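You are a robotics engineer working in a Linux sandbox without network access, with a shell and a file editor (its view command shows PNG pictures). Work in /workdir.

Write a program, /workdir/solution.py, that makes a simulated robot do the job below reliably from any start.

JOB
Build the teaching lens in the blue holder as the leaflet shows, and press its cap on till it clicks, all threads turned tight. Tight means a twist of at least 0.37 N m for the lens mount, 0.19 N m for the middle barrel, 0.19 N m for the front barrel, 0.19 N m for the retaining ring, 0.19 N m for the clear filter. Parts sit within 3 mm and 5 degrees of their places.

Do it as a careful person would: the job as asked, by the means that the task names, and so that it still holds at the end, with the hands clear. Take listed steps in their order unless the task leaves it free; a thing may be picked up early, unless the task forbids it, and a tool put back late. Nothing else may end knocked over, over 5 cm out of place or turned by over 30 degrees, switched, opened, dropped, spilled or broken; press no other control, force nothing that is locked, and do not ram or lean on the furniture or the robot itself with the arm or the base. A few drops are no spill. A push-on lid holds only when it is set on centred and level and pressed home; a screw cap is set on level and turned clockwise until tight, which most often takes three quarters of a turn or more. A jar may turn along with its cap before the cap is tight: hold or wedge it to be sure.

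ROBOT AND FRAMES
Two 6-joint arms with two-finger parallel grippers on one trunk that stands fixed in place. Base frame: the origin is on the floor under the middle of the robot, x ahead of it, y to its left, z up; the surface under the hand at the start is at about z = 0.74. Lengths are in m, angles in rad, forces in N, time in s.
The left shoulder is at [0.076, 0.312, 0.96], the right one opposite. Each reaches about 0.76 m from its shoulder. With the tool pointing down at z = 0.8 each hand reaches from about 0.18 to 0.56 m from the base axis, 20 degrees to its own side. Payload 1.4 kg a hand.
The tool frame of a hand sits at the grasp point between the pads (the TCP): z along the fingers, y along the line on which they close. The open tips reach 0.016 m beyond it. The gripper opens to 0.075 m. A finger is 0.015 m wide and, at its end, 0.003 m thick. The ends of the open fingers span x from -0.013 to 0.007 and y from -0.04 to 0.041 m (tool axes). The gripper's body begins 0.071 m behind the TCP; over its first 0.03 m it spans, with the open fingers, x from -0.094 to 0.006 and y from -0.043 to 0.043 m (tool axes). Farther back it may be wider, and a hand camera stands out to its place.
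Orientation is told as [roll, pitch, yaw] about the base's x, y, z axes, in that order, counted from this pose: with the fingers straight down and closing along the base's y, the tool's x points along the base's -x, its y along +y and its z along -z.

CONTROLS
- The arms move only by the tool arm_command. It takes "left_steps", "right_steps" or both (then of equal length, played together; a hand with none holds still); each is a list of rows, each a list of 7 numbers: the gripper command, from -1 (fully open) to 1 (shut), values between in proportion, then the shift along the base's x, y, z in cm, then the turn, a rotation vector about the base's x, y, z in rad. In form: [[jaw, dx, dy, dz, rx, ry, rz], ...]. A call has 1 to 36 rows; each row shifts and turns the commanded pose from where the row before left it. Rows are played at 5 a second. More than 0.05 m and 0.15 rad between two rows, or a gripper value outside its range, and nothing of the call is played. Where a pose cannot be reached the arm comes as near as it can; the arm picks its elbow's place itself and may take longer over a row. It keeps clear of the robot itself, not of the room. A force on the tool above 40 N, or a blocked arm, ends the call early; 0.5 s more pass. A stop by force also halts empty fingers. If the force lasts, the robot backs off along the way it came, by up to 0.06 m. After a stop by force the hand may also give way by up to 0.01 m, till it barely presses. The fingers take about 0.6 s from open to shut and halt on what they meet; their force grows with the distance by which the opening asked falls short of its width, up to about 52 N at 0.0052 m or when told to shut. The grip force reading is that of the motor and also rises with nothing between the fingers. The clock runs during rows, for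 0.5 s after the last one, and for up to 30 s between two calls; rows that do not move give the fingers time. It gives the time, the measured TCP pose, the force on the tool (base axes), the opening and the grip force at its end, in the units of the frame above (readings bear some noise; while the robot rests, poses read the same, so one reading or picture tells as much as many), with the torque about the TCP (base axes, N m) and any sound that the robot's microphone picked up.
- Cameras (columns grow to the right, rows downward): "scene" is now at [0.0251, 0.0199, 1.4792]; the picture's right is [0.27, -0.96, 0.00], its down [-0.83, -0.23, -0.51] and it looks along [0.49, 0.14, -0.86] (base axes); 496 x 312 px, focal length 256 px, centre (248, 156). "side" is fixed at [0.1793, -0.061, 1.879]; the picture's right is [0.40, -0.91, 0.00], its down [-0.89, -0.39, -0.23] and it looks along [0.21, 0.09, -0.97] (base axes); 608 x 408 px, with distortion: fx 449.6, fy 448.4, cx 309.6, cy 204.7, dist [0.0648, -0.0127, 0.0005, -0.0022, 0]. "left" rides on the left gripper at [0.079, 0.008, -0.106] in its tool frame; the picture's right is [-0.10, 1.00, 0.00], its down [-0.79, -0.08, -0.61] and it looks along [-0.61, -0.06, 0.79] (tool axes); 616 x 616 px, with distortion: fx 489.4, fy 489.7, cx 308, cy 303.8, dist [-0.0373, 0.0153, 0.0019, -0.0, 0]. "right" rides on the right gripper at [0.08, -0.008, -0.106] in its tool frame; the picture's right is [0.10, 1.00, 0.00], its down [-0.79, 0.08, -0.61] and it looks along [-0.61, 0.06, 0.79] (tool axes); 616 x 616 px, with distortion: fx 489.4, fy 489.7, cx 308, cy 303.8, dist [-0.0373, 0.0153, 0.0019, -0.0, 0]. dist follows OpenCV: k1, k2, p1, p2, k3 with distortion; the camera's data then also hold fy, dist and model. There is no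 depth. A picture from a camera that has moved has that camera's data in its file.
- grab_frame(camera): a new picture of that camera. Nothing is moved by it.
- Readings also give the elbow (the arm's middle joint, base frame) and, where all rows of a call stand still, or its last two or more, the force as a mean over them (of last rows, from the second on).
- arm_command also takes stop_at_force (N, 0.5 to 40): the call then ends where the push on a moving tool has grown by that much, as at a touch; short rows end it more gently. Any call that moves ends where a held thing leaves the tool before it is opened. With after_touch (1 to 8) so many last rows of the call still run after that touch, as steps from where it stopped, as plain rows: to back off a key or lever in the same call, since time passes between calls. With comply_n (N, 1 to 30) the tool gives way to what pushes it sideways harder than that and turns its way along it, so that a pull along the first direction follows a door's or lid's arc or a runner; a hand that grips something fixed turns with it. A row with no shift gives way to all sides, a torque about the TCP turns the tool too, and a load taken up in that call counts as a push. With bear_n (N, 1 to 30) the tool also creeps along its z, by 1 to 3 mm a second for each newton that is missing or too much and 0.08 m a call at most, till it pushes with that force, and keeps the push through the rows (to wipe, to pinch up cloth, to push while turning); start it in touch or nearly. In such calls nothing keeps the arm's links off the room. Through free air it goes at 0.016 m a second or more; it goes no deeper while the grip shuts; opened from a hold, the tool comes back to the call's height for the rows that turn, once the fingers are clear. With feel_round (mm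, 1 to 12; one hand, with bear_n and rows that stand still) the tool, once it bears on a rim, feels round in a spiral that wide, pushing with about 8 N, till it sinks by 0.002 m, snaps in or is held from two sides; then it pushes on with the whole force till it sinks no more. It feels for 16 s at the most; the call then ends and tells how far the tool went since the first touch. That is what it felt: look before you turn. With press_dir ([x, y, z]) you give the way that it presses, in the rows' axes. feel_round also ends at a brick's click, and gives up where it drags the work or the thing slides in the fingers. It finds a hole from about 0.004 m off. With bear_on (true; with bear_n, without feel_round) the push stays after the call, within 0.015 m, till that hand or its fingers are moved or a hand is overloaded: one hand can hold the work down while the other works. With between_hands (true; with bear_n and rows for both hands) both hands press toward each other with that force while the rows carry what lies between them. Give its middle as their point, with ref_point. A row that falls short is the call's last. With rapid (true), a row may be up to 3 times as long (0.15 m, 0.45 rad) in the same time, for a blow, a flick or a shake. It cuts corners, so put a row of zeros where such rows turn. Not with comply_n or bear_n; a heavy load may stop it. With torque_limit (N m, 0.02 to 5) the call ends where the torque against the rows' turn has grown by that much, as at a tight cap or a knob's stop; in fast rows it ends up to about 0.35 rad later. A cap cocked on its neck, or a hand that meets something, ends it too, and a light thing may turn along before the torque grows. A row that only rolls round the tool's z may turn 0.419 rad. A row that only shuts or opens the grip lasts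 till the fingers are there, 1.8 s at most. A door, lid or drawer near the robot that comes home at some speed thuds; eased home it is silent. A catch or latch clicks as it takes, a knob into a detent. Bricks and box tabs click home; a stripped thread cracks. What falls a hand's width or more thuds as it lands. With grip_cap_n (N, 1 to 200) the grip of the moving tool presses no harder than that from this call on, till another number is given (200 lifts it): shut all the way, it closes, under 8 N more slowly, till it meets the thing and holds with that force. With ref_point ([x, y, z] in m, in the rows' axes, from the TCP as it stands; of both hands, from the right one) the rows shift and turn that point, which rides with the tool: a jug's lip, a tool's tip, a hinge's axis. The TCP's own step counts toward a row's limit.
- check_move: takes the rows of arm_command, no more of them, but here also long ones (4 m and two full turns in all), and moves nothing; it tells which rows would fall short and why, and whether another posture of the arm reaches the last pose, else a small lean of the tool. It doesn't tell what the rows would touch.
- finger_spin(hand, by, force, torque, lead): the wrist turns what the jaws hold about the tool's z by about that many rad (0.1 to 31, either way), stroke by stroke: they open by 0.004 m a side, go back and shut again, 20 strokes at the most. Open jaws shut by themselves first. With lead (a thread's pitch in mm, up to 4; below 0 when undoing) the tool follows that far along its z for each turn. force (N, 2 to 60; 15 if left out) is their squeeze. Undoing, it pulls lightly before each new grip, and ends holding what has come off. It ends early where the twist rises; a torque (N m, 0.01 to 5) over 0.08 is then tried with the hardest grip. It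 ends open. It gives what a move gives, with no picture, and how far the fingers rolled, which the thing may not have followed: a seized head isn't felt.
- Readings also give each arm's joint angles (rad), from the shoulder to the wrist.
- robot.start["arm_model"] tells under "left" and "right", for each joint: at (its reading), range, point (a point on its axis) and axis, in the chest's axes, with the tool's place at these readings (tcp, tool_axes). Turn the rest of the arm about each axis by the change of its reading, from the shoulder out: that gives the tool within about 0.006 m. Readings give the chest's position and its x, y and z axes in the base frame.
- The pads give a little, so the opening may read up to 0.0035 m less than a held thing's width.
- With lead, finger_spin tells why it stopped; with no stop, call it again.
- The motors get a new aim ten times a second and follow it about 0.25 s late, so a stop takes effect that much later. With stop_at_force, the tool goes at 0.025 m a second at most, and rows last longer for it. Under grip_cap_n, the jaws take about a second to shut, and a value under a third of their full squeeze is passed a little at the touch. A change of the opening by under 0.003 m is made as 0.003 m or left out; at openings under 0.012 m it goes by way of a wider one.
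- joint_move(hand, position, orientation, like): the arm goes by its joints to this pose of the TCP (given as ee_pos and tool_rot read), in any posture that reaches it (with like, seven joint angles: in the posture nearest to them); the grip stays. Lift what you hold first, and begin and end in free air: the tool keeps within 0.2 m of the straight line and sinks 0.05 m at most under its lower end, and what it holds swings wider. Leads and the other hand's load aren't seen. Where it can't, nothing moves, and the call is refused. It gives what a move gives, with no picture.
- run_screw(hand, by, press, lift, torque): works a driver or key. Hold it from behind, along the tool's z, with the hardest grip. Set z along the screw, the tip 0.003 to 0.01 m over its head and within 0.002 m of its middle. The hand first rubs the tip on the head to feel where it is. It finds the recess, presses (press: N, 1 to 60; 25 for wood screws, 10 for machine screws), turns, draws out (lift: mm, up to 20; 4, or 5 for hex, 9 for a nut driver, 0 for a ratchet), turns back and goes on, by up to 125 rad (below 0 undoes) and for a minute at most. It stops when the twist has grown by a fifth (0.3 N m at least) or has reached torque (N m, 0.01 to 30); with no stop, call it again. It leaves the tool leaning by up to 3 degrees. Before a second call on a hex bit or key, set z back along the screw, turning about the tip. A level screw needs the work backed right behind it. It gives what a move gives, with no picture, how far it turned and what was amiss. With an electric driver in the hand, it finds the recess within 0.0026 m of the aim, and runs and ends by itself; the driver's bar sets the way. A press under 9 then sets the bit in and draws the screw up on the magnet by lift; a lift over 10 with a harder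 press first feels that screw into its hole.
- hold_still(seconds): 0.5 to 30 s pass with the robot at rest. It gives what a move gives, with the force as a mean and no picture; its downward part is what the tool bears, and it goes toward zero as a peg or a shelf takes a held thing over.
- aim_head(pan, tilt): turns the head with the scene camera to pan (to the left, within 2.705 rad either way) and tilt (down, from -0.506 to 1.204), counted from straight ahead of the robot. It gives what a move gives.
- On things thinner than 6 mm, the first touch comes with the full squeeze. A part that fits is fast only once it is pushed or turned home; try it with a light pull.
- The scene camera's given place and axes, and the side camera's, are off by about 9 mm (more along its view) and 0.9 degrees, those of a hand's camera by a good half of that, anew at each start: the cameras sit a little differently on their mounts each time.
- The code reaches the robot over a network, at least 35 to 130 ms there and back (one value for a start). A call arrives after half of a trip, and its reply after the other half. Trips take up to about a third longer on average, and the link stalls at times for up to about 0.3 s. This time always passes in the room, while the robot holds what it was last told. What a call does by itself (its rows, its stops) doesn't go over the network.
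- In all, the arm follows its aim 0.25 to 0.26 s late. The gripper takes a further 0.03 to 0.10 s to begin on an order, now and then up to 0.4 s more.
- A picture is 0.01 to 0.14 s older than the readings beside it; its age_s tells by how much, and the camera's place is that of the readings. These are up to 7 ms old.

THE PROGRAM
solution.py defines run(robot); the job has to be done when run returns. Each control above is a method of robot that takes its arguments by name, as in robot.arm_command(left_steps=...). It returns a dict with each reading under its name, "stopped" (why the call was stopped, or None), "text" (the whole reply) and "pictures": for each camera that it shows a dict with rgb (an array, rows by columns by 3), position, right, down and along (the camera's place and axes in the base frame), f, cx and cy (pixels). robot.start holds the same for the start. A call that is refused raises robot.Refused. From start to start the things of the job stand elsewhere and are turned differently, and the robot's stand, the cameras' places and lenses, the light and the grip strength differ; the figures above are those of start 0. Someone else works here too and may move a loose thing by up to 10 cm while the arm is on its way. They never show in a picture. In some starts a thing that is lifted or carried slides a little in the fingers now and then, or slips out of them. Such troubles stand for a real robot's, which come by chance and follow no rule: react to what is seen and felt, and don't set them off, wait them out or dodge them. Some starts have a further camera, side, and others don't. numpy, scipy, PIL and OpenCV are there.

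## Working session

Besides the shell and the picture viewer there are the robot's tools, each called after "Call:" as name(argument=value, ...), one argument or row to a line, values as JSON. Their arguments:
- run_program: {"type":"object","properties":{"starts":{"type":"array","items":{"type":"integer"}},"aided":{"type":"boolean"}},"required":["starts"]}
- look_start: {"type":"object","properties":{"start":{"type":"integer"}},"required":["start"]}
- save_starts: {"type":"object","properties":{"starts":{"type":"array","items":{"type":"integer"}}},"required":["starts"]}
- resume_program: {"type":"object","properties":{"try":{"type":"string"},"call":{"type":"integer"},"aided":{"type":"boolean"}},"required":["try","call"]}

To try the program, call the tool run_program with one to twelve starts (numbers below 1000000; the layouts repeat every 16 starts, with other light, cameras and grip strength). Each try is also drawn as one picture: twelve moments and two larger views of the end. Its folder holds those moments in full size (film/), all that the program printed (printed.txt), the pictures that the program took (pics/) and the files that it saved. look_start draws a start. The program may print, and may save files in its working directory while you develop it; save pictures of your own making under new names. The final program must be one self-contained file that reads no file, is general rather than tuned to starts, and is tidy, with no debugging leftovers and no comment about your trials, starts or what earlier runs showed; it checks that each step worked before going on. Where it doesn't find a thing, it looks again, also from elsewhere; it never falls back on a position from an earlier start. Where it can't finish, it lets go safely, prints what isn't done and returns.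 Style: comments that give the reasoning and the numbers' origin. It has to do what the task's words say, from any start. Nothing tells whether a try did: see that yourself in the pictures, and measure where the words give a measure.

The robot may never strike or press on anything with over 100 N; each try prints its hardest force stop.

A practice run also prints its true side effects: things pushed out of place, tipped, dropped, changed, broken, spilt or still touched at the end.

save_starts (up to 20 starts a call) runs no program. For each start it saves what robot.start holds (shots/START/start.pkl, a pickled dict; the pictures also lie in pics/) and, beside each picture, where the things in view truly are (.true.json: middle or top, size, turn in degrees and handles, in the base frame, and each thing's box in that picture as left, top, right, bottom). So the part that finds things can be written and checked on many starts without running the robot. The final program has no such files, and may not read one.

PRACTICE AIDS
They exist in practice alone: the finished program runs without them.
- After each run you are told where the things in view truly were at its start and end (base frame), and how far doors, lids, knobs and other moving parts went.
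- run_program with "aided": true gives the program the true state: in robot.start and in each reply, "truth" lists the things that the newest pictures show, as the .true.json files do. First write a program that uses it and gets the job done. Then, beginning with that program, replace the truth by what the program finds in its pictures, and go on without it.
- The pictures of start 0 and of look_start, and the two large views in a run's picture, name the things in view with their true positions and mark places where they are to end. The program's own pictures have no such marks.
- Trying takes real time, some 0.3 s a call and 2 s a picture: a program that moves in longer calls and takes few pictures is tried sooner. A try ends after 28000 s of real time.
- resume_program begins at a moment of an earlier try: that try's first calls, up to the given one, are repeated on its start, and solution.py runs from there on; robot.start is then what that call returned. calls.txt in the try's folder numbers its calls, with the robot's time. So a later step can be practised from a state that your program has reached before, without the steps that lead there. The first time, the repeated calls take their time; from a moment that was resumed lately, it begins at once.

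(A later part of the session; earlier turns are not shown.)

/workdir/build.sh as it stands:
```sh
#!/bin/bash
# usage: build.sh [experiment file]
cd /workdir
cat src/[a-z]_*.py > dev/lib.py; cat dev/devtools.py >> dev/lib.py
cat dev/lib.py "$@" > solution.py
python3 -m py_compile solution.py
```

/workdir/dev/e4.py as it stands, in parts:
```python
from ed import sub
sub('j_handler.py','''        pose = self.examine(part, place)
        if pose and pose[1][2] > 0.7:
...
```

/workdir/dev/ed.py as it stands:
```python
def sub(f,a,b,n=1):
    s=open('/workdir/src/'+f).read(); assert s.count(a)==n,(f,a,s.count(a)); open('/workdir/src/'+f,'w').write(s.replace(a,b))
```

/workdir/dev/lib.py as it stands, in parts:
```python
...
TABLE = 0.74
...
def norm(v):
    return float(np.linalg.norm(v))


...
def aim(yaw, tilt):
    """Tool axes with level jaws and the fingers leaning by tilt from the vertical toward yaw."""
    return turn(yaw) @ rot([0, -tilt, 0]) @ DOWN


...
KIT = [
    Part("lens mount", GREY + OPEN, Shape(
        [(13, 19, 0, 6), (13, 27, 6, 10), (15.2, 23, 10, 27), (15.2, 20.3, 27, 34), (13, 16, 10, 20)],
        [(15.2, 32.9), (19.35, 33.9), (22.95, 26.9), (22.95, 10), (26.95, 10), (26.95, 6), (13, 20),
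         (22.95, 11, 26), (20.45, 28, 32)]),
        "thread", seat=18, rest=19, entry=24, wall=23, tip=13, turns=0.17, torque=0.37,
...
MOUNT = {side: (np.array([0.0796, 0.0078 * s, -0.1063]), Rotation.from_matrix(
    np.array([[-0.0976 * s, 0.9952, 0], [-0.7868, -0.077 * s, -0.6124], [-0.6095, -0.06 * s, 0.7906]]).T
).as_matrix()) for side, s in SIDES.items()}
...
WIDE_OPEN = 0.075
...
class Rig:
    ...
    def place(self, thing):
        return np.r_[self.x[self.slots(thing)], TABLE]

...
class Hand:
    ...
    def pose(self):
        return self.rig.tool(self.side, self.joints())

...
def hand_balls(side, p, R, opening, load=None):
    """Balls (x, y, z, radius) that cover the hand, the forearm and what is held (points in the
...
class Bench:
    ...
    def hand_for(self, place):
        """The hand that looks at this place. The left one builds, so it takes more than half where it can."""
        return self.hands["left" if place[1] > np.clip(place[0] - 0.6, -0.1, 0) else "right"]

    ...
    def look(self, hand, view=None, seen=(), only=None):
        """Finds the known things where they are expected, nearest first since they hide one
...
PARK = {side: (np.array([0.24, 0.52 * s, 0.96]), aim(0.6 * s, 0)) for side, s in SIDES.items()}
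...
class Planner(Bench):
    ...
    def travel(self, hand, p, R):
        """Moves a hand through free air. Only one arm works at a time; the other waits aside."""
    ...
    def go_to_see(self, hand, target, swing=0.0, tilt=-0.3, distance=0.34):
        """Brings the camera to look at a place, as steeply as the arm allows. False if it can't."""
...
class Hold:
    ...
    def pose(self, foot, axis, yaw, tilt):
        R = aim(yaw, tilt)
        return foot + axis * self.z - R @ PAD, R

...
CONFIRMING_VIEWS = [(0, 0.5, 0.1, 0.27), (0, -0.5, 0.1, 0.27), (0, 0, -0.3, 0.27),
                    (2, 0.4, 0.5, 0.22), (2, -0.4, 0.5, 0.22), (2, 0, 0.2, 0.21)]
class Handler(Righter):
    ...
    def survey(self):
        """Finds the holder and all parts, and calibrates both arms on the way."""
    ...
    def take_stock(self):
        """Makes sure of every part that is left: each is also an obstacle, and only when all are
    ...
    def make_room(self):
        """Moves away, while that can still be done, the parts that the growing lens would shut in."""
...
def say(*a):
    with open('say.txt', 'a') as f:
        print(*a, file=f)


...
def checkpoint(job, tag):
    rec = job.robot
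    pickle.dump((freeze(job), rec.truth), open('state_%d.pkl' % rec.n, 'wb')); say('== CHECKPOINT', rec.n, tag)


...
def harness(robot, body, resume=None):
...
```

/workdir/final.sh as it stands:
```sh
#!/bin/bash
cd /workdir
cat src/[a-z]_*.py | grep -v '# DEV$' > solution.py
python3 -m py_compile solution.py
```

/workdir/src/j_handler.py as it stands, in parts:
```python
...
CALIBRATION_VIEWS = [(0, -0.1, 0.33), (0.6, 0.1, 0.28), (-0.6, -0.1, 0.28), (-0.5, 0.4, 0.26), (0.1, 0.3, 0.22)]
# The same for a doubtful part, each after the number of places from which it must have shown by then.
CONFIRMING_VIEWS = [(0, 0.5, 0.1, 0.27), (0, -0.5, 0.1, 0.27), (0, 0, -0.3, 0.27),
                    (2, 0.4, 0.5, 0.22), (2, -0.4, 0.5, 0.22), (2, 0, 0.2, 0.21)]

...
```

```bash
cd /workdir; grep -h RESULT runs/050_start209/say.txt runs/050_start219/say.txt | cut -c1-520
cat > dev/z8.py <<'EOF'
def body(job):
    job.survey(); job.take_stock(); checkpoint(job, 'surveyed')
    n0 = job.robot.n
    job.make_room(); job.take_stock(); checkpoint(job, 'stock')
    say('RESULT stock calls', job.robot.n - n0, {p.name: (round(r.score, 2), len(r.eyes), r.sure) for p, r in job.loose.items()})
    part = KIT[10]; hand = job.hand_for(job.rig.place(part)); say('RESULT', job.rig.place(part))
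    for view in [v[1:] for v in CONFIRMING_VIEWS] + [(0.8, 0.5, 0.22), (-0.8, 0.5, 0.22), (0, 0.6, 0.23), (0, 0.7, 0.25), (0.5, 0.2, 0.2), (-0.5, 0.0, 0.2)]:
        if job.go_to_see(hand, job.rig.place(part), *view):
            seen = job.look(hand)
            say('RESULT view', view, part in seen and round(seen[part].score, 2), 'tilt %.2f' % math.acos(-hand.pose()[1][2, 2]))
        else:
            say('RESULT view', view, 'no way')
    job.travel(job.hands['left'], *PARK['left'])
def run(robot):
    harness(robot, body)
EOF
./build.sh dev/z8.py
```

```text
RESULT records {'retaining ring': (0.6, 3, True), 'front barrel': (0.65, 5, True), 'aperture ring': (0.81, 4, True), 'small lens cell': (0.8, 4, True), 'lens mount': (0.8, 3, True), 'focus ring': (0.79, 4, True), 'large lens cell': (0.82, 1, False), 'iris unit': (0.8, 3, True), 'clear filter': (0.58, 2, True), 'flat lens cell': (0.72, 1, False), 'front cap': (0.77, 4, True), 'middle barrel': (0.56, 1, False)}
RESULT stock calls 10 {'retaining ring': (0.6, 4, True), 'front barrel': (0.65, 5, True), 'aperture ring': (0.81, 4, True), 'small lens cell': (0.8, 4, True), 'lens mount': (0.8, 4, True), 'focus ring': (0.79, 4, True), 'large lens cell': (0.82, 2, True), 'iris unit': (0.8, 3, True), 'clear filter': (0.58, 2, True), 'flat lens cell': (0.72, 2, True), 'front cap': (0.77, 5, True), 'middle barrel': (0.6, 2, True)}
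RESULT view (0.5, 0.1, 0.27) 0.56 tilt 0.30
RESULT view (-0.5, 0.1, 0.27) 0.57 tilt 0.30
RESULT view (0, -0.3, 0.27) 0.49 tilt 0.20
RESULT view (0.4, 0.5, 0.22) 0.61 tilt 0.49
RESULT view (-0.4, 0.5, 0.22) 0.59 tilt 0.50
RESULT view (0, 0.2, 0.21) 0.55 tilt 0.30
RESULT view (0.8, 0.5, 0.22) 0.63 tilt 0.50
RESULT view (-0.8, 0.5, 0.22) 0.65 tilt 0.50
RESULT view (0, 0.6, 0.23) 0.64 tilt 0.59
RESULT view (0, 0.7, 0.25) 0.6 tilt 0.70
RESULT view (0.5, 0.2, 0.2) no way
RESULT view (-0.5, 0.0, 0.2) no way
RESULT records {'front barrel': (0.8, 5, True), 'large lens cell': (0.89, 8, True), 'clear filter': (0.83, 6, True), 'small lens cell': (0.89, 8, True), 'flat lens cell': (0.76, 3, True), 'iris unit': (0.9, 6, True), 'aperture ring': (0.92, 7, True), 'lens mount': (0.85, 3, True), 'focus ring': (0.87, 2, True), 'middle barrel': (0.78, 3, True), 'retaining ring': (0.7, 4, True), 'front cap': (0.76, 2, True)}
RESULT stock calls 0 {'front barrel': (0.8, 5, True), 'large lens cell': (0.89, 8, True), 'clear filter': (0.83, 6, True), 'small lens cell': (0.89, 8, True), 'flat lens cell': (0.76, 3, True), 'iris unit': (0.9, 6, True), 'aperture ring': (0.92, 7, True), 'lens mount': (0.85, 3, True), 'focus ring': (0.87, 2, True), 'middle barrel': (0.78, 3, True), 'retaining ring': (0.7, 4, True), 'front cap': (0.76, 2, True)}
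RESULT view (0.5, 0.1, 0.27) 0.52 tilt 0.10
RESULT view (-0.5, 0.1, 0.27) 0.55 tilt 0.10
RESULT view (0, -0.3, 0.27) 0.59 tilt 0.19
RESULT view (0.4, 0.5, 0.22) 0.75 tilt 0.49
RESULT view (-0.4, 0.5, 0.22) 0.74 tilt 0.50
RESULT view (0, 0.2, 0.21) 0.65 tilt 0.20
RESULT view (0.8, 0.5, 0.22) 0.71 tilt 0.49
RESULT view (-0.8, 0.5, 0.22) 0.74 tilt 0.50
RESULT view (0, 0.6, 0.23) 0.8 tilt 0.60
RESULT view (0, 0.7, 0.25) no way
RESULT view (0.5, 0.2, 0.2) no way
RESULT view (-0.5, 0.0, 0.2) no way
```

Call:
run_program(
  starts=[209],
  aided=true,
)

```text
start 209: the program ran to its end; ended at 266 s after 153 calls; force stops 0; side effects: none; picture: runs/051_start209/film.png
truly, at the start (base frame, m): small lens cell middle [0.472, 0.135, 0.752], turned 0.0 degrees; aperture ring middle [0.577, 0.374, 0.749], turned -129.0 degrees; iris unit middle [0.523, 0.64, 0.749], turned -114.0 degrees; flat lens cell middle [0.53, 0.001, 0.747], turned -21.0 degrees; focus ring middle [0.435, 0.229, 0.752], turned -163.0 degrees; large lens cell middle [0.348, 0.413, 0.75], turned 167.0 degrees; lens mount middle [0.374, 0.332, 0.757], turned -164.0 degrees; middle barrel middle [0.511, -0.191, 0.76], turned -57.0 degrees; front barrel middle [0.595, 0.112, 0.762], turned -64.0 degrees; retaining ring middle [0.605, 0.022, 0.751], turned 77.0 degrees; clear filter middle [0.603, 0.22, 0.745], turned 174.0 degrees; front cap middle [0.439, -0.032, 0.746], turned 69.0 degrees
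truly, at the end (base frame, m): small lens cell middle [0.472, 0.135, 0.752], turned 0.0 degrees; aperture ring middle [0.577, 0.374, 0.749], turned -129.0 degrees; iris unit middle [0.523, 0.64, 0.749], turned -114.0 degrees; flat lens cell middle [0.53, 0.001, 0.747], turned -21.0 degrees; focus ring middle [0.435, 0.229, 0.752], turned -163.0 degrees; large lens cell middle [0.348, 0.413, 0.75], turned 167.0 degrees; lens mount middle [0.374, 0.332, 0.757], turned -164.0 degrees; middle barrel middle [0.511, -0.191, 0.76], turned -57.0 degrees; front barrel middle [0.595, 0.112, 0.762], turned -64.0 degrees; retaining ring middle [0.605, 0.022, 0.751], turned 77.0 degrees; clear filter middle [0.462, 0.4, 0.745], turned -163.0 degrees; front cap middle [0.439, -0.032, 0.746], turned 69.0 degrees
```

```bash
cd /workdir; grep -h -E "RESULT|ERROR" runs/051_start209/say.txt | cut -c1-520; sed -n '/CHECKPOINT.*surveyed/,/CHECKPOINT.*stock/p' runs/051_start209/say.txt | grep -v "rows" | cut -c1-160 | head -50
```

```text
RESULT stock calls 34 {'retaining ring': (0.61, 3, True), 'front barrel': (0.7, 6, True), 'small lens cell': (0.8, 4, True), 'lens mount': (0.81, 4, True), 'large lens cell': (0.85, 2, True), 'focus ring': (0.79, 2, True), 'iris unit': (0.8, 3, True), 'middle barrel': (0.6, 2, True), 'front cap': (0.74, 5, True), 'flat lens cell': (0.73, 2, True), 'aperture ring': (0.82, 3, True), 'clear filter': (0.64, 1, True)}
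RESULT [0.4611 0.4001 0.74  ]
RESULT view (0.5, 0.1, 0.27) 0.5 tilt 0.10
RESULT view (-0.5, 0.1, 0.27) 0.46 tilt 0.09
RESULT view (0, -0.3, 0.27) 0.53 tilt 0.10
RESULT view (0.4, 0.5, 0.22) 0.65 tilt 0.49
RESULT view (-0.4, 0.5, 0.22) 0.66 tilt 0.50
RESULT view (0, 0.2, 0.21) 0.59 tilt 0.20
RESULT view (0.8, 0.5, 0.22) 0.56 tilt 0.49
RESULT view (-0.8, 0.5, 0.22) 0.65 tilt 0.50
RESULT view (0, 0.6, 0.23) 0.67 tilt 0.59
RESULT view (0, 0.7, 0.25) 0.69 tilt 0.69
RESULT view (0.5, 0.2, 0.2) no way
RESULT view (-0.5, 0.0, 0.2) no way
== CHECKPOINT 88 surveyed
relay clear filter left -0.14 0.35
#91 picture left
#95 picture left
#103 picture left
  load clear filter ('score 0.52', 1, [-0.1, 0.2, 0.1], [-0.0, 0.1, 0.0])
#106 picture left
  load clear filter ('score 0.57', 1, [0.1, -0.0, -0.2], [0.0, 0.2, -0.0])
    foot [ 0.1 -0.5 13.9]
    foot [-0.1  0.6 11.3]
    foot [0.8 0.5 9.8]
    foot [0.6 0.4 8.4]
    foot [-0.6  0.1  6.4]
    foot [-1.  -0.2  3.6]
    foot [-0.5 -0.5  0.5]
    foot [1.4 0.  0.6]
    foot [0.6 1.4 0.1]
    foot [ 1.2  0.2 -0. ]
    foot [ 1.1 -0.1 -0.1]
#122 picture left
== CHECKPOINT 122 stock
```

```bash
cd /workdir/dev; PYTHONPATH=. python3 - <<'EOF'
from ed import sub
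sub('j_handler.py', "(2, -0.4, 0.5, 0.22), (2, 0, 0.2, 0.21)]", "(2, -0.4, 0.5, 0.22), (2, 0, 0.6, 0.23)]")
EOF
grep -n -i -B1 -A10 "leaf" plan.py | head -70
```

```text
21-            b=hand_balls(side,pt,Rt,op,hull_points(hand.load.shape,*hand.grasp)[::2] if hand.load else None)
22:            L=s.leaf;n=heading(math.radians(L['yaw']+90));t=np.array([-n[1],n[0],0]);d=b[:,:3]-np.r_[L['centre'][:2],TABLE]
23-            u,v,h=d@n+L['size'][1]/2,abs(d@t)-L['size'][0]/2,d[:,2]
24-            front=(-u+0.5*h)*0.894;g=np.max([front,v,h-0.265],0)-b[:,3]
25-            if g.min()<s.gap[0]: s.gap=(g.min(),s.doing,pt.round(3))
26-            others=[(*s.true[x][:2],x.shape.radius,TABLE+x.shape.height) for x in s.true if x is not hand.load and norm((s.true[x]-pt)[:2])>0.02]
27-            g=gap_to_posts(b,others)
28-            if g<s.pgap[0]: s.pgap=(g,s.doing,pt.round(3))
29-        s.state[side+'_ee_pos']=p;s.state[side+'_tool_rot']=Rotation.from_matrix(R@DOWN).as_euler('xyz');s.state[side+'_opening']=(1-row[0])/2*0.075;s.state[side+'_finger_force']=15.0;s.state['stopped']=None
30-        return dict(s.state)
31-    def hold_still(s,**k): return dict(s.state)
32-class Dry(Job):
--
57-def work(a):
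58:    k,seed=a;truth,H,start=layout(k);r=Robot(start);job=Dry(r);r.job=job;r.leaf=truth['leaflet'];job.txt=txt=[];job.npic=0;r.doing='survey'
59-    lib.say=lambda *a:txt.append(' '.join(map(str,a))) if a[0] in('relay','search') else None;lib.truly=lib.checkpoint=lambda *a:None
60-    job.rng=rng=np.random.default_rng(seed*16+k);job.pmove=0.15 if seed else 0;rig=job.rig
61-    for side in SIDES:
62-        own=[x for f,(A,x) in CAL.items() if int(f[14:-4])%16==k];sl=rig.first[side]+np.arange(22)
63-        if own and not os.environ.get('RAND'): rig.x[sl]=own[seed%len(own)][sl]
64-        else: rig.x[sl]=rng.multivariate_normal(rig.x[sl],rig.C[np.ix_(sl,sl)]*0.4)
65-    rig.put(HOLDER,H,0.001);r.true={}
66-    for p in KIT: rig.put(p,np.array(truth[p.name]['centre']),0.001);job.loose[p]=Record();job.loose[p].sure=True;r.true[p]=rig.place(p)
67-    t0=time.time();res='ok'
68-    try:
--
77-    sw=[float(t[6:]) for t in txt if t.startswith('swing')]
78:    return '%d/%d %s %.0fs leaf %.0f %s parts %.0f %s swing %s | %s'%(k,seed,res,time.time()-t0,r.gap[0]*1e3,r.gap[1] if r.gap[0]<0.015 else '',r.pgap[0]*1e3,r.pgap[1] if r.pgap[0]<0.003 else '',min(sw,default=0),'; '.join(t.replace('relay ','').replace(' lens cell','') for t in txt if not t.startswith('swing')) if res!='ok' or V else sum(t.startswith('relay') for t in txt))
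79-V=os.environ.get('V')
80-if __name__=='__main__':
81-    from multiprocessing import Pool
82-    ks=eval(sys.argv[1]);seeds=eval(sys.argv[2])
83-    for l in Pool(2).imap(work,[(k,s) for s in seeds for k in ks]): print(l,flush=True)
```

```bash
cd /workdir; ./build.sh dev/z8.py; cd dev; cat > t101.py <<'EOF'
from lib import *
# leaflet foot at x = 0 facing -x, leaning back 0.5; target d behind the foot; gap of the hand to it
for view in CONFIRMING_VIEWS + [(0, 0.7, 0.2, 0.23), (0, 0, 0.3, 0.27)]:
    _, swing, tilt, dist = view
    tilt = max(tilt, 0.1)
    out = []
    for d in (-0.04, 0, 0.03, 0.06, 0.09):
        target = np.array([0.66 + d, 0.3, TABLE])
        R = aim(swing, tilt); place, axes = MOUNT['left']; ray = axes @ [0, -0.33, 1]
        p = target - R @ (place + ray / norm(ray) * dist)
        b = hand_balls('left', p, R, WIDE_OPEN)
        u, h = b[:, 0] - 0.66, b[:, 2] - TABLE
        g = np.maximum((-u + 0.5 * h) * 0.894, h - 0.265) - b[:, 3]
        out.append(round(g.min() * 1e3))
    print(view, out)
EOF
python3 t101.py
```

```text
(0, 0.5, 0.1, 0.27) [56, 20, -6, -33, -51]
(0, -0.5, 0.1, 0.27) [55, 20, -7, -34, -51]
(0, 0, -0.3, 0.27) [76, 40, 13, -13, -40]
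(2, 0.4, 0.5, 0.22) [82, 46, 19, -8, -34]
(2, -0.4, 0.5, 0.22) [82, 46, 20, -7, -34]
(2, 0, 0.6, 0.23) [114, 78, 51, 24, -2]
(0, 0.7, 0.2, 0.23) [40, 5, -22, -49, -76]
(0, 0, 0.3, 0.27) [119, 83, 57, 30, 3]
```

```bash
cd /workdir/dev; PYTHONPATH=. python3 - <<'EOF'
from ed import sub
sub('j_handler.py', "# The same for a doubtful part, each after the number of places from which it must have shown by then.\n",
 "# Views of a doubtful part: from how many places it must have shown by then, swing, tilt and distance.\n")
EOF
cd ..; ./final.sh; diff old/solution_0325.py solution.py; awk 'length>120' solution.py; grep -n -E "DEV|say\(|truth|open\(|pickle" solution.py; cp solution.py old/solution_0500.py
```

```text
1672a1673,1675
> # Views of a doubtful part: from how many places it must have shown by then, swing, tilt and distance.
> CONFIRMING_VIEWS = [(0, 0.5, 0.1, 0.27), (0, -0.5, 0.1, 0.27), (0, 0, -0.3, 0.27),
>                     (2, 0.4, 0.5, 0.22), (2, -0.4, 0.5, 0.22), (2, 0, 0.6, 0.23)]
1729,1730c1732,1734
<         """Looks from several sides at the place where the part is thought to be. If lenient, a poor
<         fit will do that shows in all of them."""
---
>         """Looks from several sides at the place where the part is thought to be. In dim light, bare
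>         metal hardly stands out from the table, so what shows faintly from two places is looked at from
>         closer by. If lenient, a poor fit will do that shows from three."""
1732,1733c1736,1737
<         for swing, tilt in ((0.5, 0.1), (-0.5, 0.1), (0, -0.3)):
<             if self.go_to_see(hand, self.rig.place(part), swing, tilt, 0.27):
---
>         for eyes, *view in CONFIRMING_VIEWS:
>             if len(self.loose.get(part, Record()).eyes) >= eyes and self.go_to_see(hand, self.rig.place(part), *view):
```

Call:
run_program(
  starts=[220,221,222,223,224,225,226,227,228,229,230,231],
)

```text
start 220: the program ran to its end; ended at 1535 s after 1093 calls; force stops 0; side effects: none; picture: runs/052_start220/film.png
truly, at the start (base frame, m): small lens cell middle [0.385, -0.005, 0.752], turned -115.0 degrees; aperture ring middle [0.328, 0.164, 0.749], turned -89.0 degrees; iris unit middle [0.553, 0.363, 0.749], turned -103.0 degrees; flat lens cell middle [0.363, -0.289, 0.747], turned -10.0 degrees; focus ring middle [0.437, 0.177, 0.752], turned -20.0 degrees; large lens cell middle [0.645, 0.137, 0.75], turned -72.0 degrees; lens mount middle [0.297, 0.547, 0.757], turned 111.0 degrees; middle barrel middle [0.638, 0.035, 0.76], turned 134.0 degrees; front barrel middle [0.555, -0.122, 0.762], turned 57.0 degrees; retaining ring middle [0.504, -0.027, 0.751], turned -84.0 degrees; clear filter middle [0.64, 0.253, 0.745], turned 171.0 degrees; front cap middle [0.537, 0.21, 0.746], turned 171.0 degrees
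truly, at the end (base frame, m): small lens cell middle [0.52, 0.09, 0.79], turned -97.0 degrees; aperture ring middle [0.52, 0.09, 0.777], turned -79.0 degrees; iris unit middle [0.52, 0.09, 0.825], turned -135.0 degrees; flat lens cell middle [0.52, 0.09, 0.839], turned 79.0 degrees; focus ring middle [0.52, 0.09, 0.807], turned -27.0 degrees; large lens cell middle [0.52, 0.09, 0.862], turned -82.0 degrees; lens mount middle [0.52, 0.09, 0.775], turned 5.0 degrees; middle barrel middle [0.52, 0.09, 0.806], turned -164.0 degrees; front barrel middle [0.52, 0.09, 0.842], turned 133.0 degrees; retaining ring middle [0.52, 0.09, 0.869], turned -30.0 degrees; clear filter middle [0.52, 0.09, 0.883], turned -176.0 degrees; front cap middle [0.52, 0.09, 0.892], turned 158.0 degrees
The lens is built and its cap has clicked.

start 221: the program ran to its end; ended at 1450 s after 967 calls; force stops 0; side effects: none; picture: runs/052_start221/film.png
truly, at the start (base frame, m): small lens cell middle [0.473, 0.035, 0.752], turned -136.0 degrees; aperture ring middle [0.44, 0.179, 0.749], turned -70.0 degrees; iris unit middle [0.303, 0.279, 0.749], turned 143.0 degrees; flat lens cell middle [0.472, -0.27, 0.747], turned 57.0 degrees; focus ring middle [0.617, 0.248, 0.752], turned 66.0 degrees; large lens cell middle [0.569, 0.339, 0.75], turned 128.0 degrees; lens mount middle [0.461, 0.331, 0.757], turned 19.0 degrees; middle barrel middle [0.446, -0.147, 0.76], turned -59.0 degrees; front barrel middle [0.503, -0.051, 0.762], turned 65.0 degrees; retaining ring middle [0.541, -0.174, 0.751], turned -12.0 degrees; clear filter middle [0.648, 0.501, 0.745], turned -98.0 degrees; front cap middle [0.269, 0.127, 0.746], turned -141.0 degrees
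truly, at the end (base frame, m): small lens cell middle [0.52, 0.24, 0.79], turned -111.0 degrees; aperture ring middle [0.52, 0.24, 0.777], turned -59.0 degrees; iris unit middle [0.52, 0.24, 0.825], turned -169.0 degrees; focus ring middle [0.52, 0.24, 0.807], turned 65.0 degrees; large lens cell middle [0.52, 0.24, 0.862], turned 117.0 degrees; lens mount middle [0.52, 0.24, 0.775], turned -20.0 degrees; middle barrel middle [0.52, 0.24, 0.806], turned 18.0 degrees; front barrel middle [0.52, 0.24, 0.842], turned 130.0 degrees; retaining ring middle [0.52, 0.24, 0.869], turned 82.0 degrees; clear filter middle [0.52, 0.24, 0.883], turned -90.0 degrees; front cap middle [0.52, 0.24, 0.892], turned -74.0 degrees
The lens is built and its cap has clicked.

start 222: the program ran to its end; ended at 1557 s after 1058 calls; force stops 0; side effects: none; picture: runs/052_start222/film.png
truly, at the start (base frame, m): small lens cell middle [0.424, 0.2, 0.752], turned 112.0 degrees; aperture ring middle [0.415, 0.34, 0.749], turned -3.0 degrees; iris unit middle [0.363, 0.527, 0.749], turned 15.0 degrees; flat lens cell middle [0.479, -0.199, 0.747], turned 12.0 degrees; focus ring middle [0.578, 0.036, 0.752], turned 171.0 degrees; large lens cell middle [0.519, 0.261, 0.75], turned 164.0 degrees; lens mount middle [0.349, 0.241, 0.757], turned 1.0 degrees; middle barrel middle [0.357, -0.194, 0.76], turned -3.0 degrees; front barrel middle [0.424, -0.085, 0.762], turned -38.0 degrees; retaining ring middle [0.568, -0.128, 0.751], turned -76.0 degrees; clear filter middle [0.396, 0.114, 0.745], turned -73.0 degrees; front cap middle [0.593, 0.158, 0.746], turned -164.0 degrees
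truly, at the end (base frame, m): small lens cell middle [0.52, 0.14, 0.79], turned 108.0 degrees; aperture ring middle [0.52, 0.14, 0.777], turned -29.0 degrees; iris unit middle [0.52, 0.14, 0.825], turned -41.0 degrees; flat lens cell middle [0.52, 0.139, 0.839], turned 75.0 degrees; focus ring middle [0.52, 0.14, 0.807], turned 171.0 degrees; large lens cell middle [0.52, 0.14, 0.862], turned 149.0 degrees; lens mount middle [0.52, 0.14, 0.775], turned -33.0 degrees; middle barrel middle [0.52, 0.14, 0.806], turned 71.0 degrees; front barrel middle [0.52, 0.14, 0.842], turned 24.0 degrees; retaining ring middle [0.52, 0.14, 0.869], turned 1.0 degrees; clear filter middle [0.52, 0.14, 0.883], turned -29.0 degrees; front cap middle [0.52, 0.14, 0.892], turned -177.0 degrees
Trouble: the focus ring is held too low
The lens is built and its cap has clicked.

start 223: the program ran to its end; ended at 762 s after 491 calls; force stops 0; side effects: none; picture: runs/052_start223/film.png
truly, at the start (base frame, m): small lens cell middle [0.29, -0.281, 0.752], turned -86.0 degrees; aperture ring middle [0.337, 0.344, 0.749], turned -162.0 degrees; iris unit middle [0.635, 0.101, 0.749], turned -60.0 degrees; flat lens cell middle [0.532, -0.226, 0.747], turned -139.0 degrees; focus ring middle [0.393, 0.097, 0.752], turned 96.0 degrees; large lens cell middle [0.402, 0.244, 0.75], turned -37.0 degrees; lens mount middle [0.59, 0.416, 0.757], turned -112.0 degrees; middle barrel middle [0.431, -0.456, 0.76], turned -156.0 degrees; front barrel middle [0.467, -0.012, 0.762], turned -88.0 degrees; retaining ring middle [0.424, -0.228, 0.751], turned 41.0 degrees; clear filter middle [0.454, -0.112, 0.745], turned 146.0 degrees; front cap middle [0.647, 0.009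, 0.746], turned -74.0 degrees
truly, at the end (base frame, m): small lens cell middle [0.52, 0.04, 0.79], turned -44.0 degrees; aperture ring middle [0.52, 0.04, 0.777], turned 174.0 degrees; iris unit middle [0.635, 0.101, 0.749], turned -60.0 degrees; flat lens cell middle [0.532, -0.226, 0.747], turned -139.0 degrees; focus ring middle [0.393, 0.097, 0.752], turned 96.0 degrees; large lens cell middle [0.402, 0.244, 0.75], turned -37.0 degrees; lens mount middle [0.52, 0.04, 0.775], turned 180.0 degrees; middle barrel middle [0.236, -0.112, 0.76], turned -74.0 degrees; front barrel middle [0.467, -0.012, 0.762], turned -88.0 degrees; retaining ring middle [0.424, -0.228, 0.751], turned 41.0 degrees; clear filter middle [0.454, -0.112, 0.745], turned 146.0 degrees; front cap middle [0.647, 0.009, 0.746], turned -74.0 degrees
Trouble: stopped in row 5 (left hand): the held thing left the tool; the commanded pose is now the measured one
Trouble: stopped in row 4 (right hand): the held thing left the tool; the commanded pose is now the measured one
Trouble: stopped in row 4 (right hand): the held thing left the tool; the commanded pose is now the measured one
Trouble: no free way for the left hand to [ 0.243 -0.1    0.813]
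Trouble: no free way for the left hand to [ 0.243 -0.1    0.813]
Trouble: no free way for the left hand to [ 0.243 -0.1    0.813]
Trouble: no free way for the left hand to [ 0.243 -0.1    0.813]
Trouble: no free way for the left hand to [ 0.243 -0.1    0.813]
Trouble: no free way for the left hand to [ 0.243 -0.1    0.813]
Stopped: the middle barrel could not be fitted
Not fitted: middle barrel, iris unit, flat lens cell, focus ring, front barrel, large lens cell, retaining ring, clear filter, front cap

start 224: the program ran to its end; ended at 1446 s after 988 calls; force stops 0; side effects: none; picture: runs/052_start224/film.png
truly, at the start (base frame, m): small lens cell middle [0.593, 0.159, 0.752], turned -177.0 degrees; aperture ring middle [0.406, 0.411, 0.749], turned 56.0 degrees; iris unit middle [0.396, 0.232, 0.749], turned 161.0 degrees; flat lens cell middle [0.372, -0.147, 0.747], turned 145.0 degrees; focus ring middle [0.472, 0.61, 0.752], turned 13.0 degrees; large lens cell middle [0.34, 0.553, 0.75], turned -80.0 degrees; lens mount middle [0.545, 0.27, 0.757], turned -127.0 degrees; middle barrel middle [0.403, 0.022, 0.76], turned -147.0 degrees; front barrel middle [0.548, -0.007, 0.762], turned -44.0 degrees; retaining ring middle [0.651, -0.258, 0.751], turned 144.0 degrees; clear filter middle [0.439, 0.149, 0.745], turned -97.0 degrees; front cap middle [0.604, 0.097, 0.746], turned -175.0 degrees
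truly, at the end (base frame, m): small lens cell middle [0.52, 0.14, 0.79], turned 179.0 degrees; aperture ring middle [0.52, 0.14, 0.777], turned 19.0 degrees; iris unit middle [0.52, 0.14, 0.825], turned 155.0 degrees; flat lens cell middle [0.52, 0.14, 0.839], turned -179.0 degrees; focus ring middle [0.52, 0.14, 0.807], turned -43.0 degrees; lens mount middle [0.52, 0.14, 0.775], turned -169.0 degrees; middle barrel middle [0.52, 0.14, 0.806], turned -93.0 degrees; front barrel middle [0.52, 0.14, 0.842], turned 4.0 degrees; retaining ring middle [0.52, 0.14, 0.869], turned -119.0 degrees; clear filter middle [0.52, 0.14, 0.883], turned -61.0 degrees; front cap middle [0.52, 0.14, 0.892], turned -156.0 degrees
The lens is built and its cap has clicked.

start 225: the program ran to its end; ended at 1507 s after 994 calls; force stops 0; side effects: none; picture: runs/052_start225/film.png
truly, at the start (base frame, m): small lens cell middle [0.472, 0.136, 0.752], turned 0.0 degrees; aperture ring middle [0.577, 0.374, 0.749], turned -129.0 degrees; iris unit middle [0.523, 0.64, 0.749], turned -114.0 degrees; flat lens cell middle [0.53, 0.002, 0.747], turned -21.0 degrees; focus ring middle [0.435, 0.229, 0.752], turned -163.0 degrees; large lens cell middle [0.348, 0.413, 0.75], turned 167.0 degrees; lens mount middle [0.374, 0.333, 0.757], turned -164.0 degrees; middle barrel middle [0.511, -0.191, 0.76], turned -56.0 degrees; front barrel middle [0.595, 0.112, 0.762], turned -64.0 degrees; retaining ring middle [0.605, 0.022, 0.751], turned 77.0 degrees; clear filter middle [0.603, 0.22, 0.745], turned 174.0 degrees; front cap middle [0.439, -0.032, 0.746], turned 69.0 degrees
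truly, at the end (base frame, m): small lens cell middle [0.52, 0.24, 0.79], turned 14.0 degrees; aperture ring middle [0.52, 0.24, 0.777], turned -144.0 degrees; iris unit middle [0.52, 0.24, 0.825], turned -157.0 degrees; flat lens cell middle [0.52, 0.24, 0.839], turned 4.0 degrees; focus ring middle [0.52, 0.24, 0.807], turned -158.0 degrees; large lens cell middle [0.52, 0.24, 0.862], turned 139.0 degrees; lens mount middle [0.52, 0.24, 0.775], turned 156.0 degrees; middle barrel middle [0.52, 0.24, 0.806], turned 49.0 degrees; front barrel middle [0.52, 0.24, 0.842], turned -17.0 degrees; retaining ring middle [0.52, 0.24, 0.869], turned 132.0 degrees; clear filter middle [0.52, 0.24, 0.883], turned -146.0 degrees; front cap middle [0.52, 0.24, 0.892], turned 104.0 degrees
The lens is built and its cap has clicked.

start 226: the program ran to its end; ended at 1606 s after 953 calls; force stops 0; side effects: none; picture: runs/052_start226/film.png
truly, at the start (base frame, m): small lens cell middle [0.68, -0.006, 0.752], turned 23.0 degrees; aperture ring middle [0.634, 0.603, 0.749], turned -168.0 degrees; iris unit middle [0.454, 0.518, 0.749], turned -20.0 degrees; flat lens cell middle [0.54, 0.01, 0.747], turned -168.0 degrees; focus ring middle [0.591, 0.122, 0.752], turned 14.0 degrees; large lens cell middle [0.483, 0.685, 0.75], turned 161.0 degrees; lens mount middle [0.441, 0.116, 0.757], turned 90.0 degrees; middle barrel middle [0.37, -0.093, 0.76], turned 75.0 degrees; front barrel middle [0.498, 0.391, 0.762], turned 56.0 degrees; retaining ring middle [0.389, -0.233, 0.751], turned 149.0 degrees; clear filter middle [0.304, 0.229, 0.745], turned -165.0 degrees; front cap middle [0.419, 0.279, 0.746], turned 90.0 degrees
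truly, at the end (base frame, m): small lens cell middle [0.52, 0.24, 0.79], turned 42.0 degrees; aperture ring middle [0.52, 0.24, 0.777], turned 158.0 degrees; iris unit middle [0.52, 0.24, 0.825], turned -57.0 degrees; flat lens cell middle [0.521, 0.24, 0.839], turned -145.0 degrees; focus ring middle [0.52, 0.24, 0.807], turned 25.0 degrees; large lens cell middle [0.52, 0.24, 0.862], turned 111.0 degrees; lens mount middle [0.52, 0.24, 0.775], turned 82.0 degrees; middle barrel middle [0.52, 0.24, 0.806], turned 154.0 degrees; front barrel middle [0.52, 0.24, 0.842], turned 71.0 degrees; retaining ring middle [0.52, 0.24, 0.869], turned -80.0 degrees; clear filter middle [0.52, 0.24, 0.883], turned -88.0 degrees; front cap middle [0.52, 0.24, 0.892], turned 94.0 degrees
The lens is built and its cap has clicked.

start 227: the program ran to its end; ended at 1687 s after 1102 calls; force stops 0; side effects: none; picture: runs/052_start227/film.png
truly, at the start (base frame, m): small lens cell middle [0.427, 0.06, 0.752], turned 142.0 degrees; aperture ring middle [0.407, 0.268, 0.749], turned 152.0 degrees; iris unit middle [0.52, 0.162, 0.749], turned -81.0 degrees; flat lens cell middle [0.535, -0.335, 0.747], turned 130.0 degrees; focus ring middle [0.37, 0.184, 0.752], turned -86.0 degrees; large lens cell middle [0.611, 0.214, 0.75], turned -18.0 degrees; lens mount middle [0.55, 0.343, 0.757], turned 5.0 degrees; middle barrel middle [0.393, -0.074, 0.76], turned 13.0 degrees; front barrel middle [0.472, -0.474, 0.762], turned -93.0 degrees; retaining ring middle [0.354, -0.175, 0.751], turned -93.0 degrees; clear filter middle [0.606, -0.014, 0.745], turned 178.0 degrees; front cap middle [0.599, -0.223, 0.746], turned 54.0 degrees
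truly, at the end (base frame, m): small lens cell middle [0.52, 0.04, 0.79], turned 145.0 degrees; aperture ring middle [0.52, 0.04, 0.777], turned 128.0 degrees; iris unit middle [0.52, 0.04, 0.825], turned -94.0 degrees; flat lens cell middle [0.52, 0.04, 0.839], turned -166.0 degrees; focus ring middle [0.52, 0.04, 0.807], turned -95.0 degrees; large lens cell middle [0.52, 0.04, 0.862], turned -38.0 degrees; lens mount middle [0.52, 0.04, 0.775], turned -61.0 degrees; middle barrel middle [0.52, 0.04, 0.806], turned 66.0 degrees; front barrel middle [0.52, 0.04, 0.842], turned 17.0 degrees; retaining ring middle [0.52, 0.04, 0.869], turned -32.0 degrees; clear filter middle [0.52, 0.04, 0.883], turned -148.0 degrees; front cap middle [0.52, 0.04, 0.892], turned 99.0 degrees
Trouble: stopped in row 4 (left hand): the held thing left the tool; the commanded pose is now the measured one
The lens is built and its cap has clicked.

start 228: the program ran to its end; ended at 1470 s after 1004 calls; force stops 0; side effects: none; picture: runs/052_start228/film.png
truly, at the start (base frame, m): small lens cell middle [0.6, -0.216, 0.752], turned -152.0 degrees; aperture ring middle [0.545, 0.364, 0.749], turned 34.0 degrees; iris unit middle [0.667, 0.447, 0.749], turned -27.0 degrees; flat lens cell middle [0.514, -0.222, 0.747], turned 45.0 degrees; focus ring middle [0.486, 0.264, 0.752], turned 133.0 degrees; large lens cell middle [0.364, 0.361, 0.75], turned 24.0 degrees; lens mount middle [0.429, 0.45, 0.757], turned -155.0 degrees; middle barrel middle [0.487, -0.126, 0.76], turned -79.0 degrees; front barrel middle [0.293, 0.033, 0.762], turned -95.0 degrees; retaining ring middle [0.412, 0.141, 0.751], turned 71.0 degrees; clear filter middle [0.552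, 0.056, 0.745], turned -154.0 degrees; front cap middle [0.59, 0.244, 0.746], turned 1.0 degrees
truly, at the end (base frame, m): small lens cell middle [0.52, 0.14, 0.79], turned -92.0 degrees; aperture ring middle [0.52, 0.14, 0.777], turned 12.0 degrees; iris unit middle [0.52, 0.14, 0.825], turned -60.0 degrees; flat lens cell middle [0.52, 0.14, 0.839], turned 104.0 degrees; focus ring middle [0.52, 0.14, 0.807], turned 119.0 degrees; large lens cell middle [0.52, 0.14, 0.862], turned -6.0 degrees; lens mount middle [0.52, 0.14, 0.775], turned 137.0 degrees; middle barrel middle [0.52, 0.14, 0.806], turned -19.0 degrees; front barrel middle [0.52, 0.14, 0.842], turned -22.0 degrees; retaining ring middle [0.52, 0.14, 0.869], turned 102.0 degrees; clear filter middle [0.52, 0.14, 0.883], turned -114.0 degrees; front cap middle [0.52, 0.14, 0.892], turned -11.0 degrees
The lens is built and its cap has clicked.

start 229: the program ran to its end; ended at 1552 s after 1048 calls; force stops 0; side effects: none; picture: runs/052_start229/film.png
truly, at the start (base frame, m): small lens cell middle [0.411, -0.242, 0.752], turned 82.0 degrees; aperture ring middle [0.318, 0.563, 0.749], turned 153.0 degrees; iris unit middle [0.48, 0.224, 0.749], turned -145.0 degrees; flat lens cell middle [0.51, -0.128, 0.747], turned 110.0 degrees; focus ring middle [0.374, 0.122, 0.752], turned -144.0 degrees; large lens cell middle [0.466, 0.042, 0.75], turned 154.0 degrees; lens mount middle [0.583, 0.242, 0.757], turned -8.0 degrees; middle barrel middle [0.437, -0.044, 0.76], turned 110.0 degrees; front barrel middle [0.607, 0.149, 0.762], turned 25.0 degrees; retaining ring middle [0.593, -0.083, 0.751], turned 118.0 degrees; clear filter middle [0.662, 0.252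, 0.745], turned -86.0 degrees; front cap middle [0.618, 0.04, 0.746], turned 162.0 degrees
truly, at the end (base frame, m): small lens cell middle [0.52, 0.14, 0.79], turned 168.0 degrees; aperture ring middle [0.52, 0.139, 0.777], turned 88.0 degrees; iris unit middle [0.52, 0.14, 0.825], turned -154.0 degrees; flat lens cell middle [0.52, 0.14, 0.839], turned 160.0 degrees; focus ring middle [0.52, 0.14, 0.807], turned -134.0 degrees; large lens cell middle [0.52, 0.14, 0.862], turned 168.0 degrees; lens mount middle [0.52, 0.14, 0.775], turned -48.0 degrees; middle barrel middle [0.52, 0.14, 0.806], turned 168.0 degrees; front barrel middle [0.52, 0.14, 0.842], turned 56.0 degrees; retaining ring middle [0.52, 0.14, 0.869], turned -175.0 degrees; clear filter middle [0.52, 0.14, 0.883], turned -66.0 degrees; front cap middle [0.52, 0.14, 0.892], turned 149.0 degrees
The lens is built and its cap has clicked.

start 230: the program ran to its end; ended at 1558 s after 1025 calls; force stops 0; side effects: none; picture: runs/052_start230/film.png
truly, at the start (base frame, m): small lens cell middle [0.633, 0.153, 0.752], turned -40.0 degrees; aperture ring middle [0.405, 0.52, 0.749], turned -57.0 degrees; iris unit middle [0.613, 0.601, 0.749], turned -148.0 degrees; flat lens cell middle [0.519, 0.026, 0.747], turned -66.0 degrees; focus ring middle [0.54, 0.375, 0.752], turned 57.0 degrees; large lens cell middle [0.363, 0.317, 0.75], turned 178.0 degrees; lens mount middle [0.399, 0.423, 0.757], turned 106.0 degrees; middle barrel middle [0.496, -0.221, 0.76], turned 62.0 degrees; front barrel middle [0.59, 0.066, 0.762], turned 88.0 degrees; retaining ring middle [0.651, -0.148, 0.751], turned -102.0 degrees; clear filter middle [0.446, 0.212, 0.745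], turned -5.0 degrees; front cap middle [0.63, 0.239, 0.746], turned 69.0 degrees
truly, at the end (base frame, m): small lens cell middle [0.52, 0.24, 0.79], turned -33.0 degrees; aperture ring middle [0.52, 0.24, 0.777], turned -96.0 degrees; iris unit middle [0.52, 0.24, 0.825], turned 180.0 degrees; flat lens cell middle [0.52, 0.24, 0.839], turned -42.0 degrees; focus ring middle [0.52, 0.24, 0.807], turned 41.0 degrees; lens mount middle [0.52, 0.24, 0.775], turned 51.0 degrees; front barrel middle [0.52, 0.24, 0.842], turned 106.0 degrees; retaining ring middle [0.52, 0.24, 0.869], turned -11.0 degrees; clear filter middle [0.52, 0.24, 0.883], turned 17.0 degrees; front cap middle [0.52, 0.24, 0.892], turned 103.0 degrees
The lens is built and its cap has clicked.

start 231: the program ran to its end; ended at 1599 s after 1008 calls; force stops 0; side effects: none; picture: runs/052_start231/film.png
truly, at the start (base frame, m): small lens cell middle [0.422, 0.11, 0.752], turned 53.0 degrees; aperture ring middle [0.645, 0.462, 0.749], turned 21.0 degrees; iris unit middle [0.414, 0.37, 0.749], turned 63.0 degrees; flat lens cell middle [0.318, 0.117, 0.747], turned 136.0 degrees; focus ring middle [0.513, 0.48, 0.752], turned 47.0 degrees; large lens cell middle [0.464, 0.292, 0.75], turned -178.0 degrees; lens mount middle [0.431, 0.219, 0.757], turned -29.0 degrees; middle barrel middle [0.457, -0.112, 0.76], turned -85.0 degrees; front barrel middle [0.559, -0.073, 0.762], turned -73.0 degrees; retaining ring middle [0.616, -0.184, 0.751], turned 63.0 degrees; clear filter middle [0.595, 0.106, 0.745], turned -143.0 degrees; front cap middle [0.59, 0.368, 0.746], turned 33.0 degrees
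truly, at the end (base frame, m): small lens cell middle [0.52, 0.14, 0.79], turned 62.0 degrees; aperture ring middle [0.52, 0.14, 0.777], turned -13.0 degrees; iris unit middle [0.52, 0.14, 0.825], turned 33.0 degrees; flat lens cell middle [0.52, 0.14, 0.839], turned 160.0 degrees; focus ring middle [0.52, 0.14, 0.807], turned 6.0 degrees; large lens cell middle [0.52, 0.14, 0.862], turned 164.0 degrees; middle barrel middle [0.52, 0.14, 0.806], turned -23.0 degrees; front barrel middle [0.52, 0.14, 0.842], turned 6.0 degrees; retaining ring middle [0.52, 0.14, 0.869], turned 155.0 degrees; clear filter middle [0.52, 0.14, 0.883], turned -108.0 degrees; front cap middle [0.52, 0.14, 0.892], turned 8.0 degrees
The lens is built and its cap has clicked.
```

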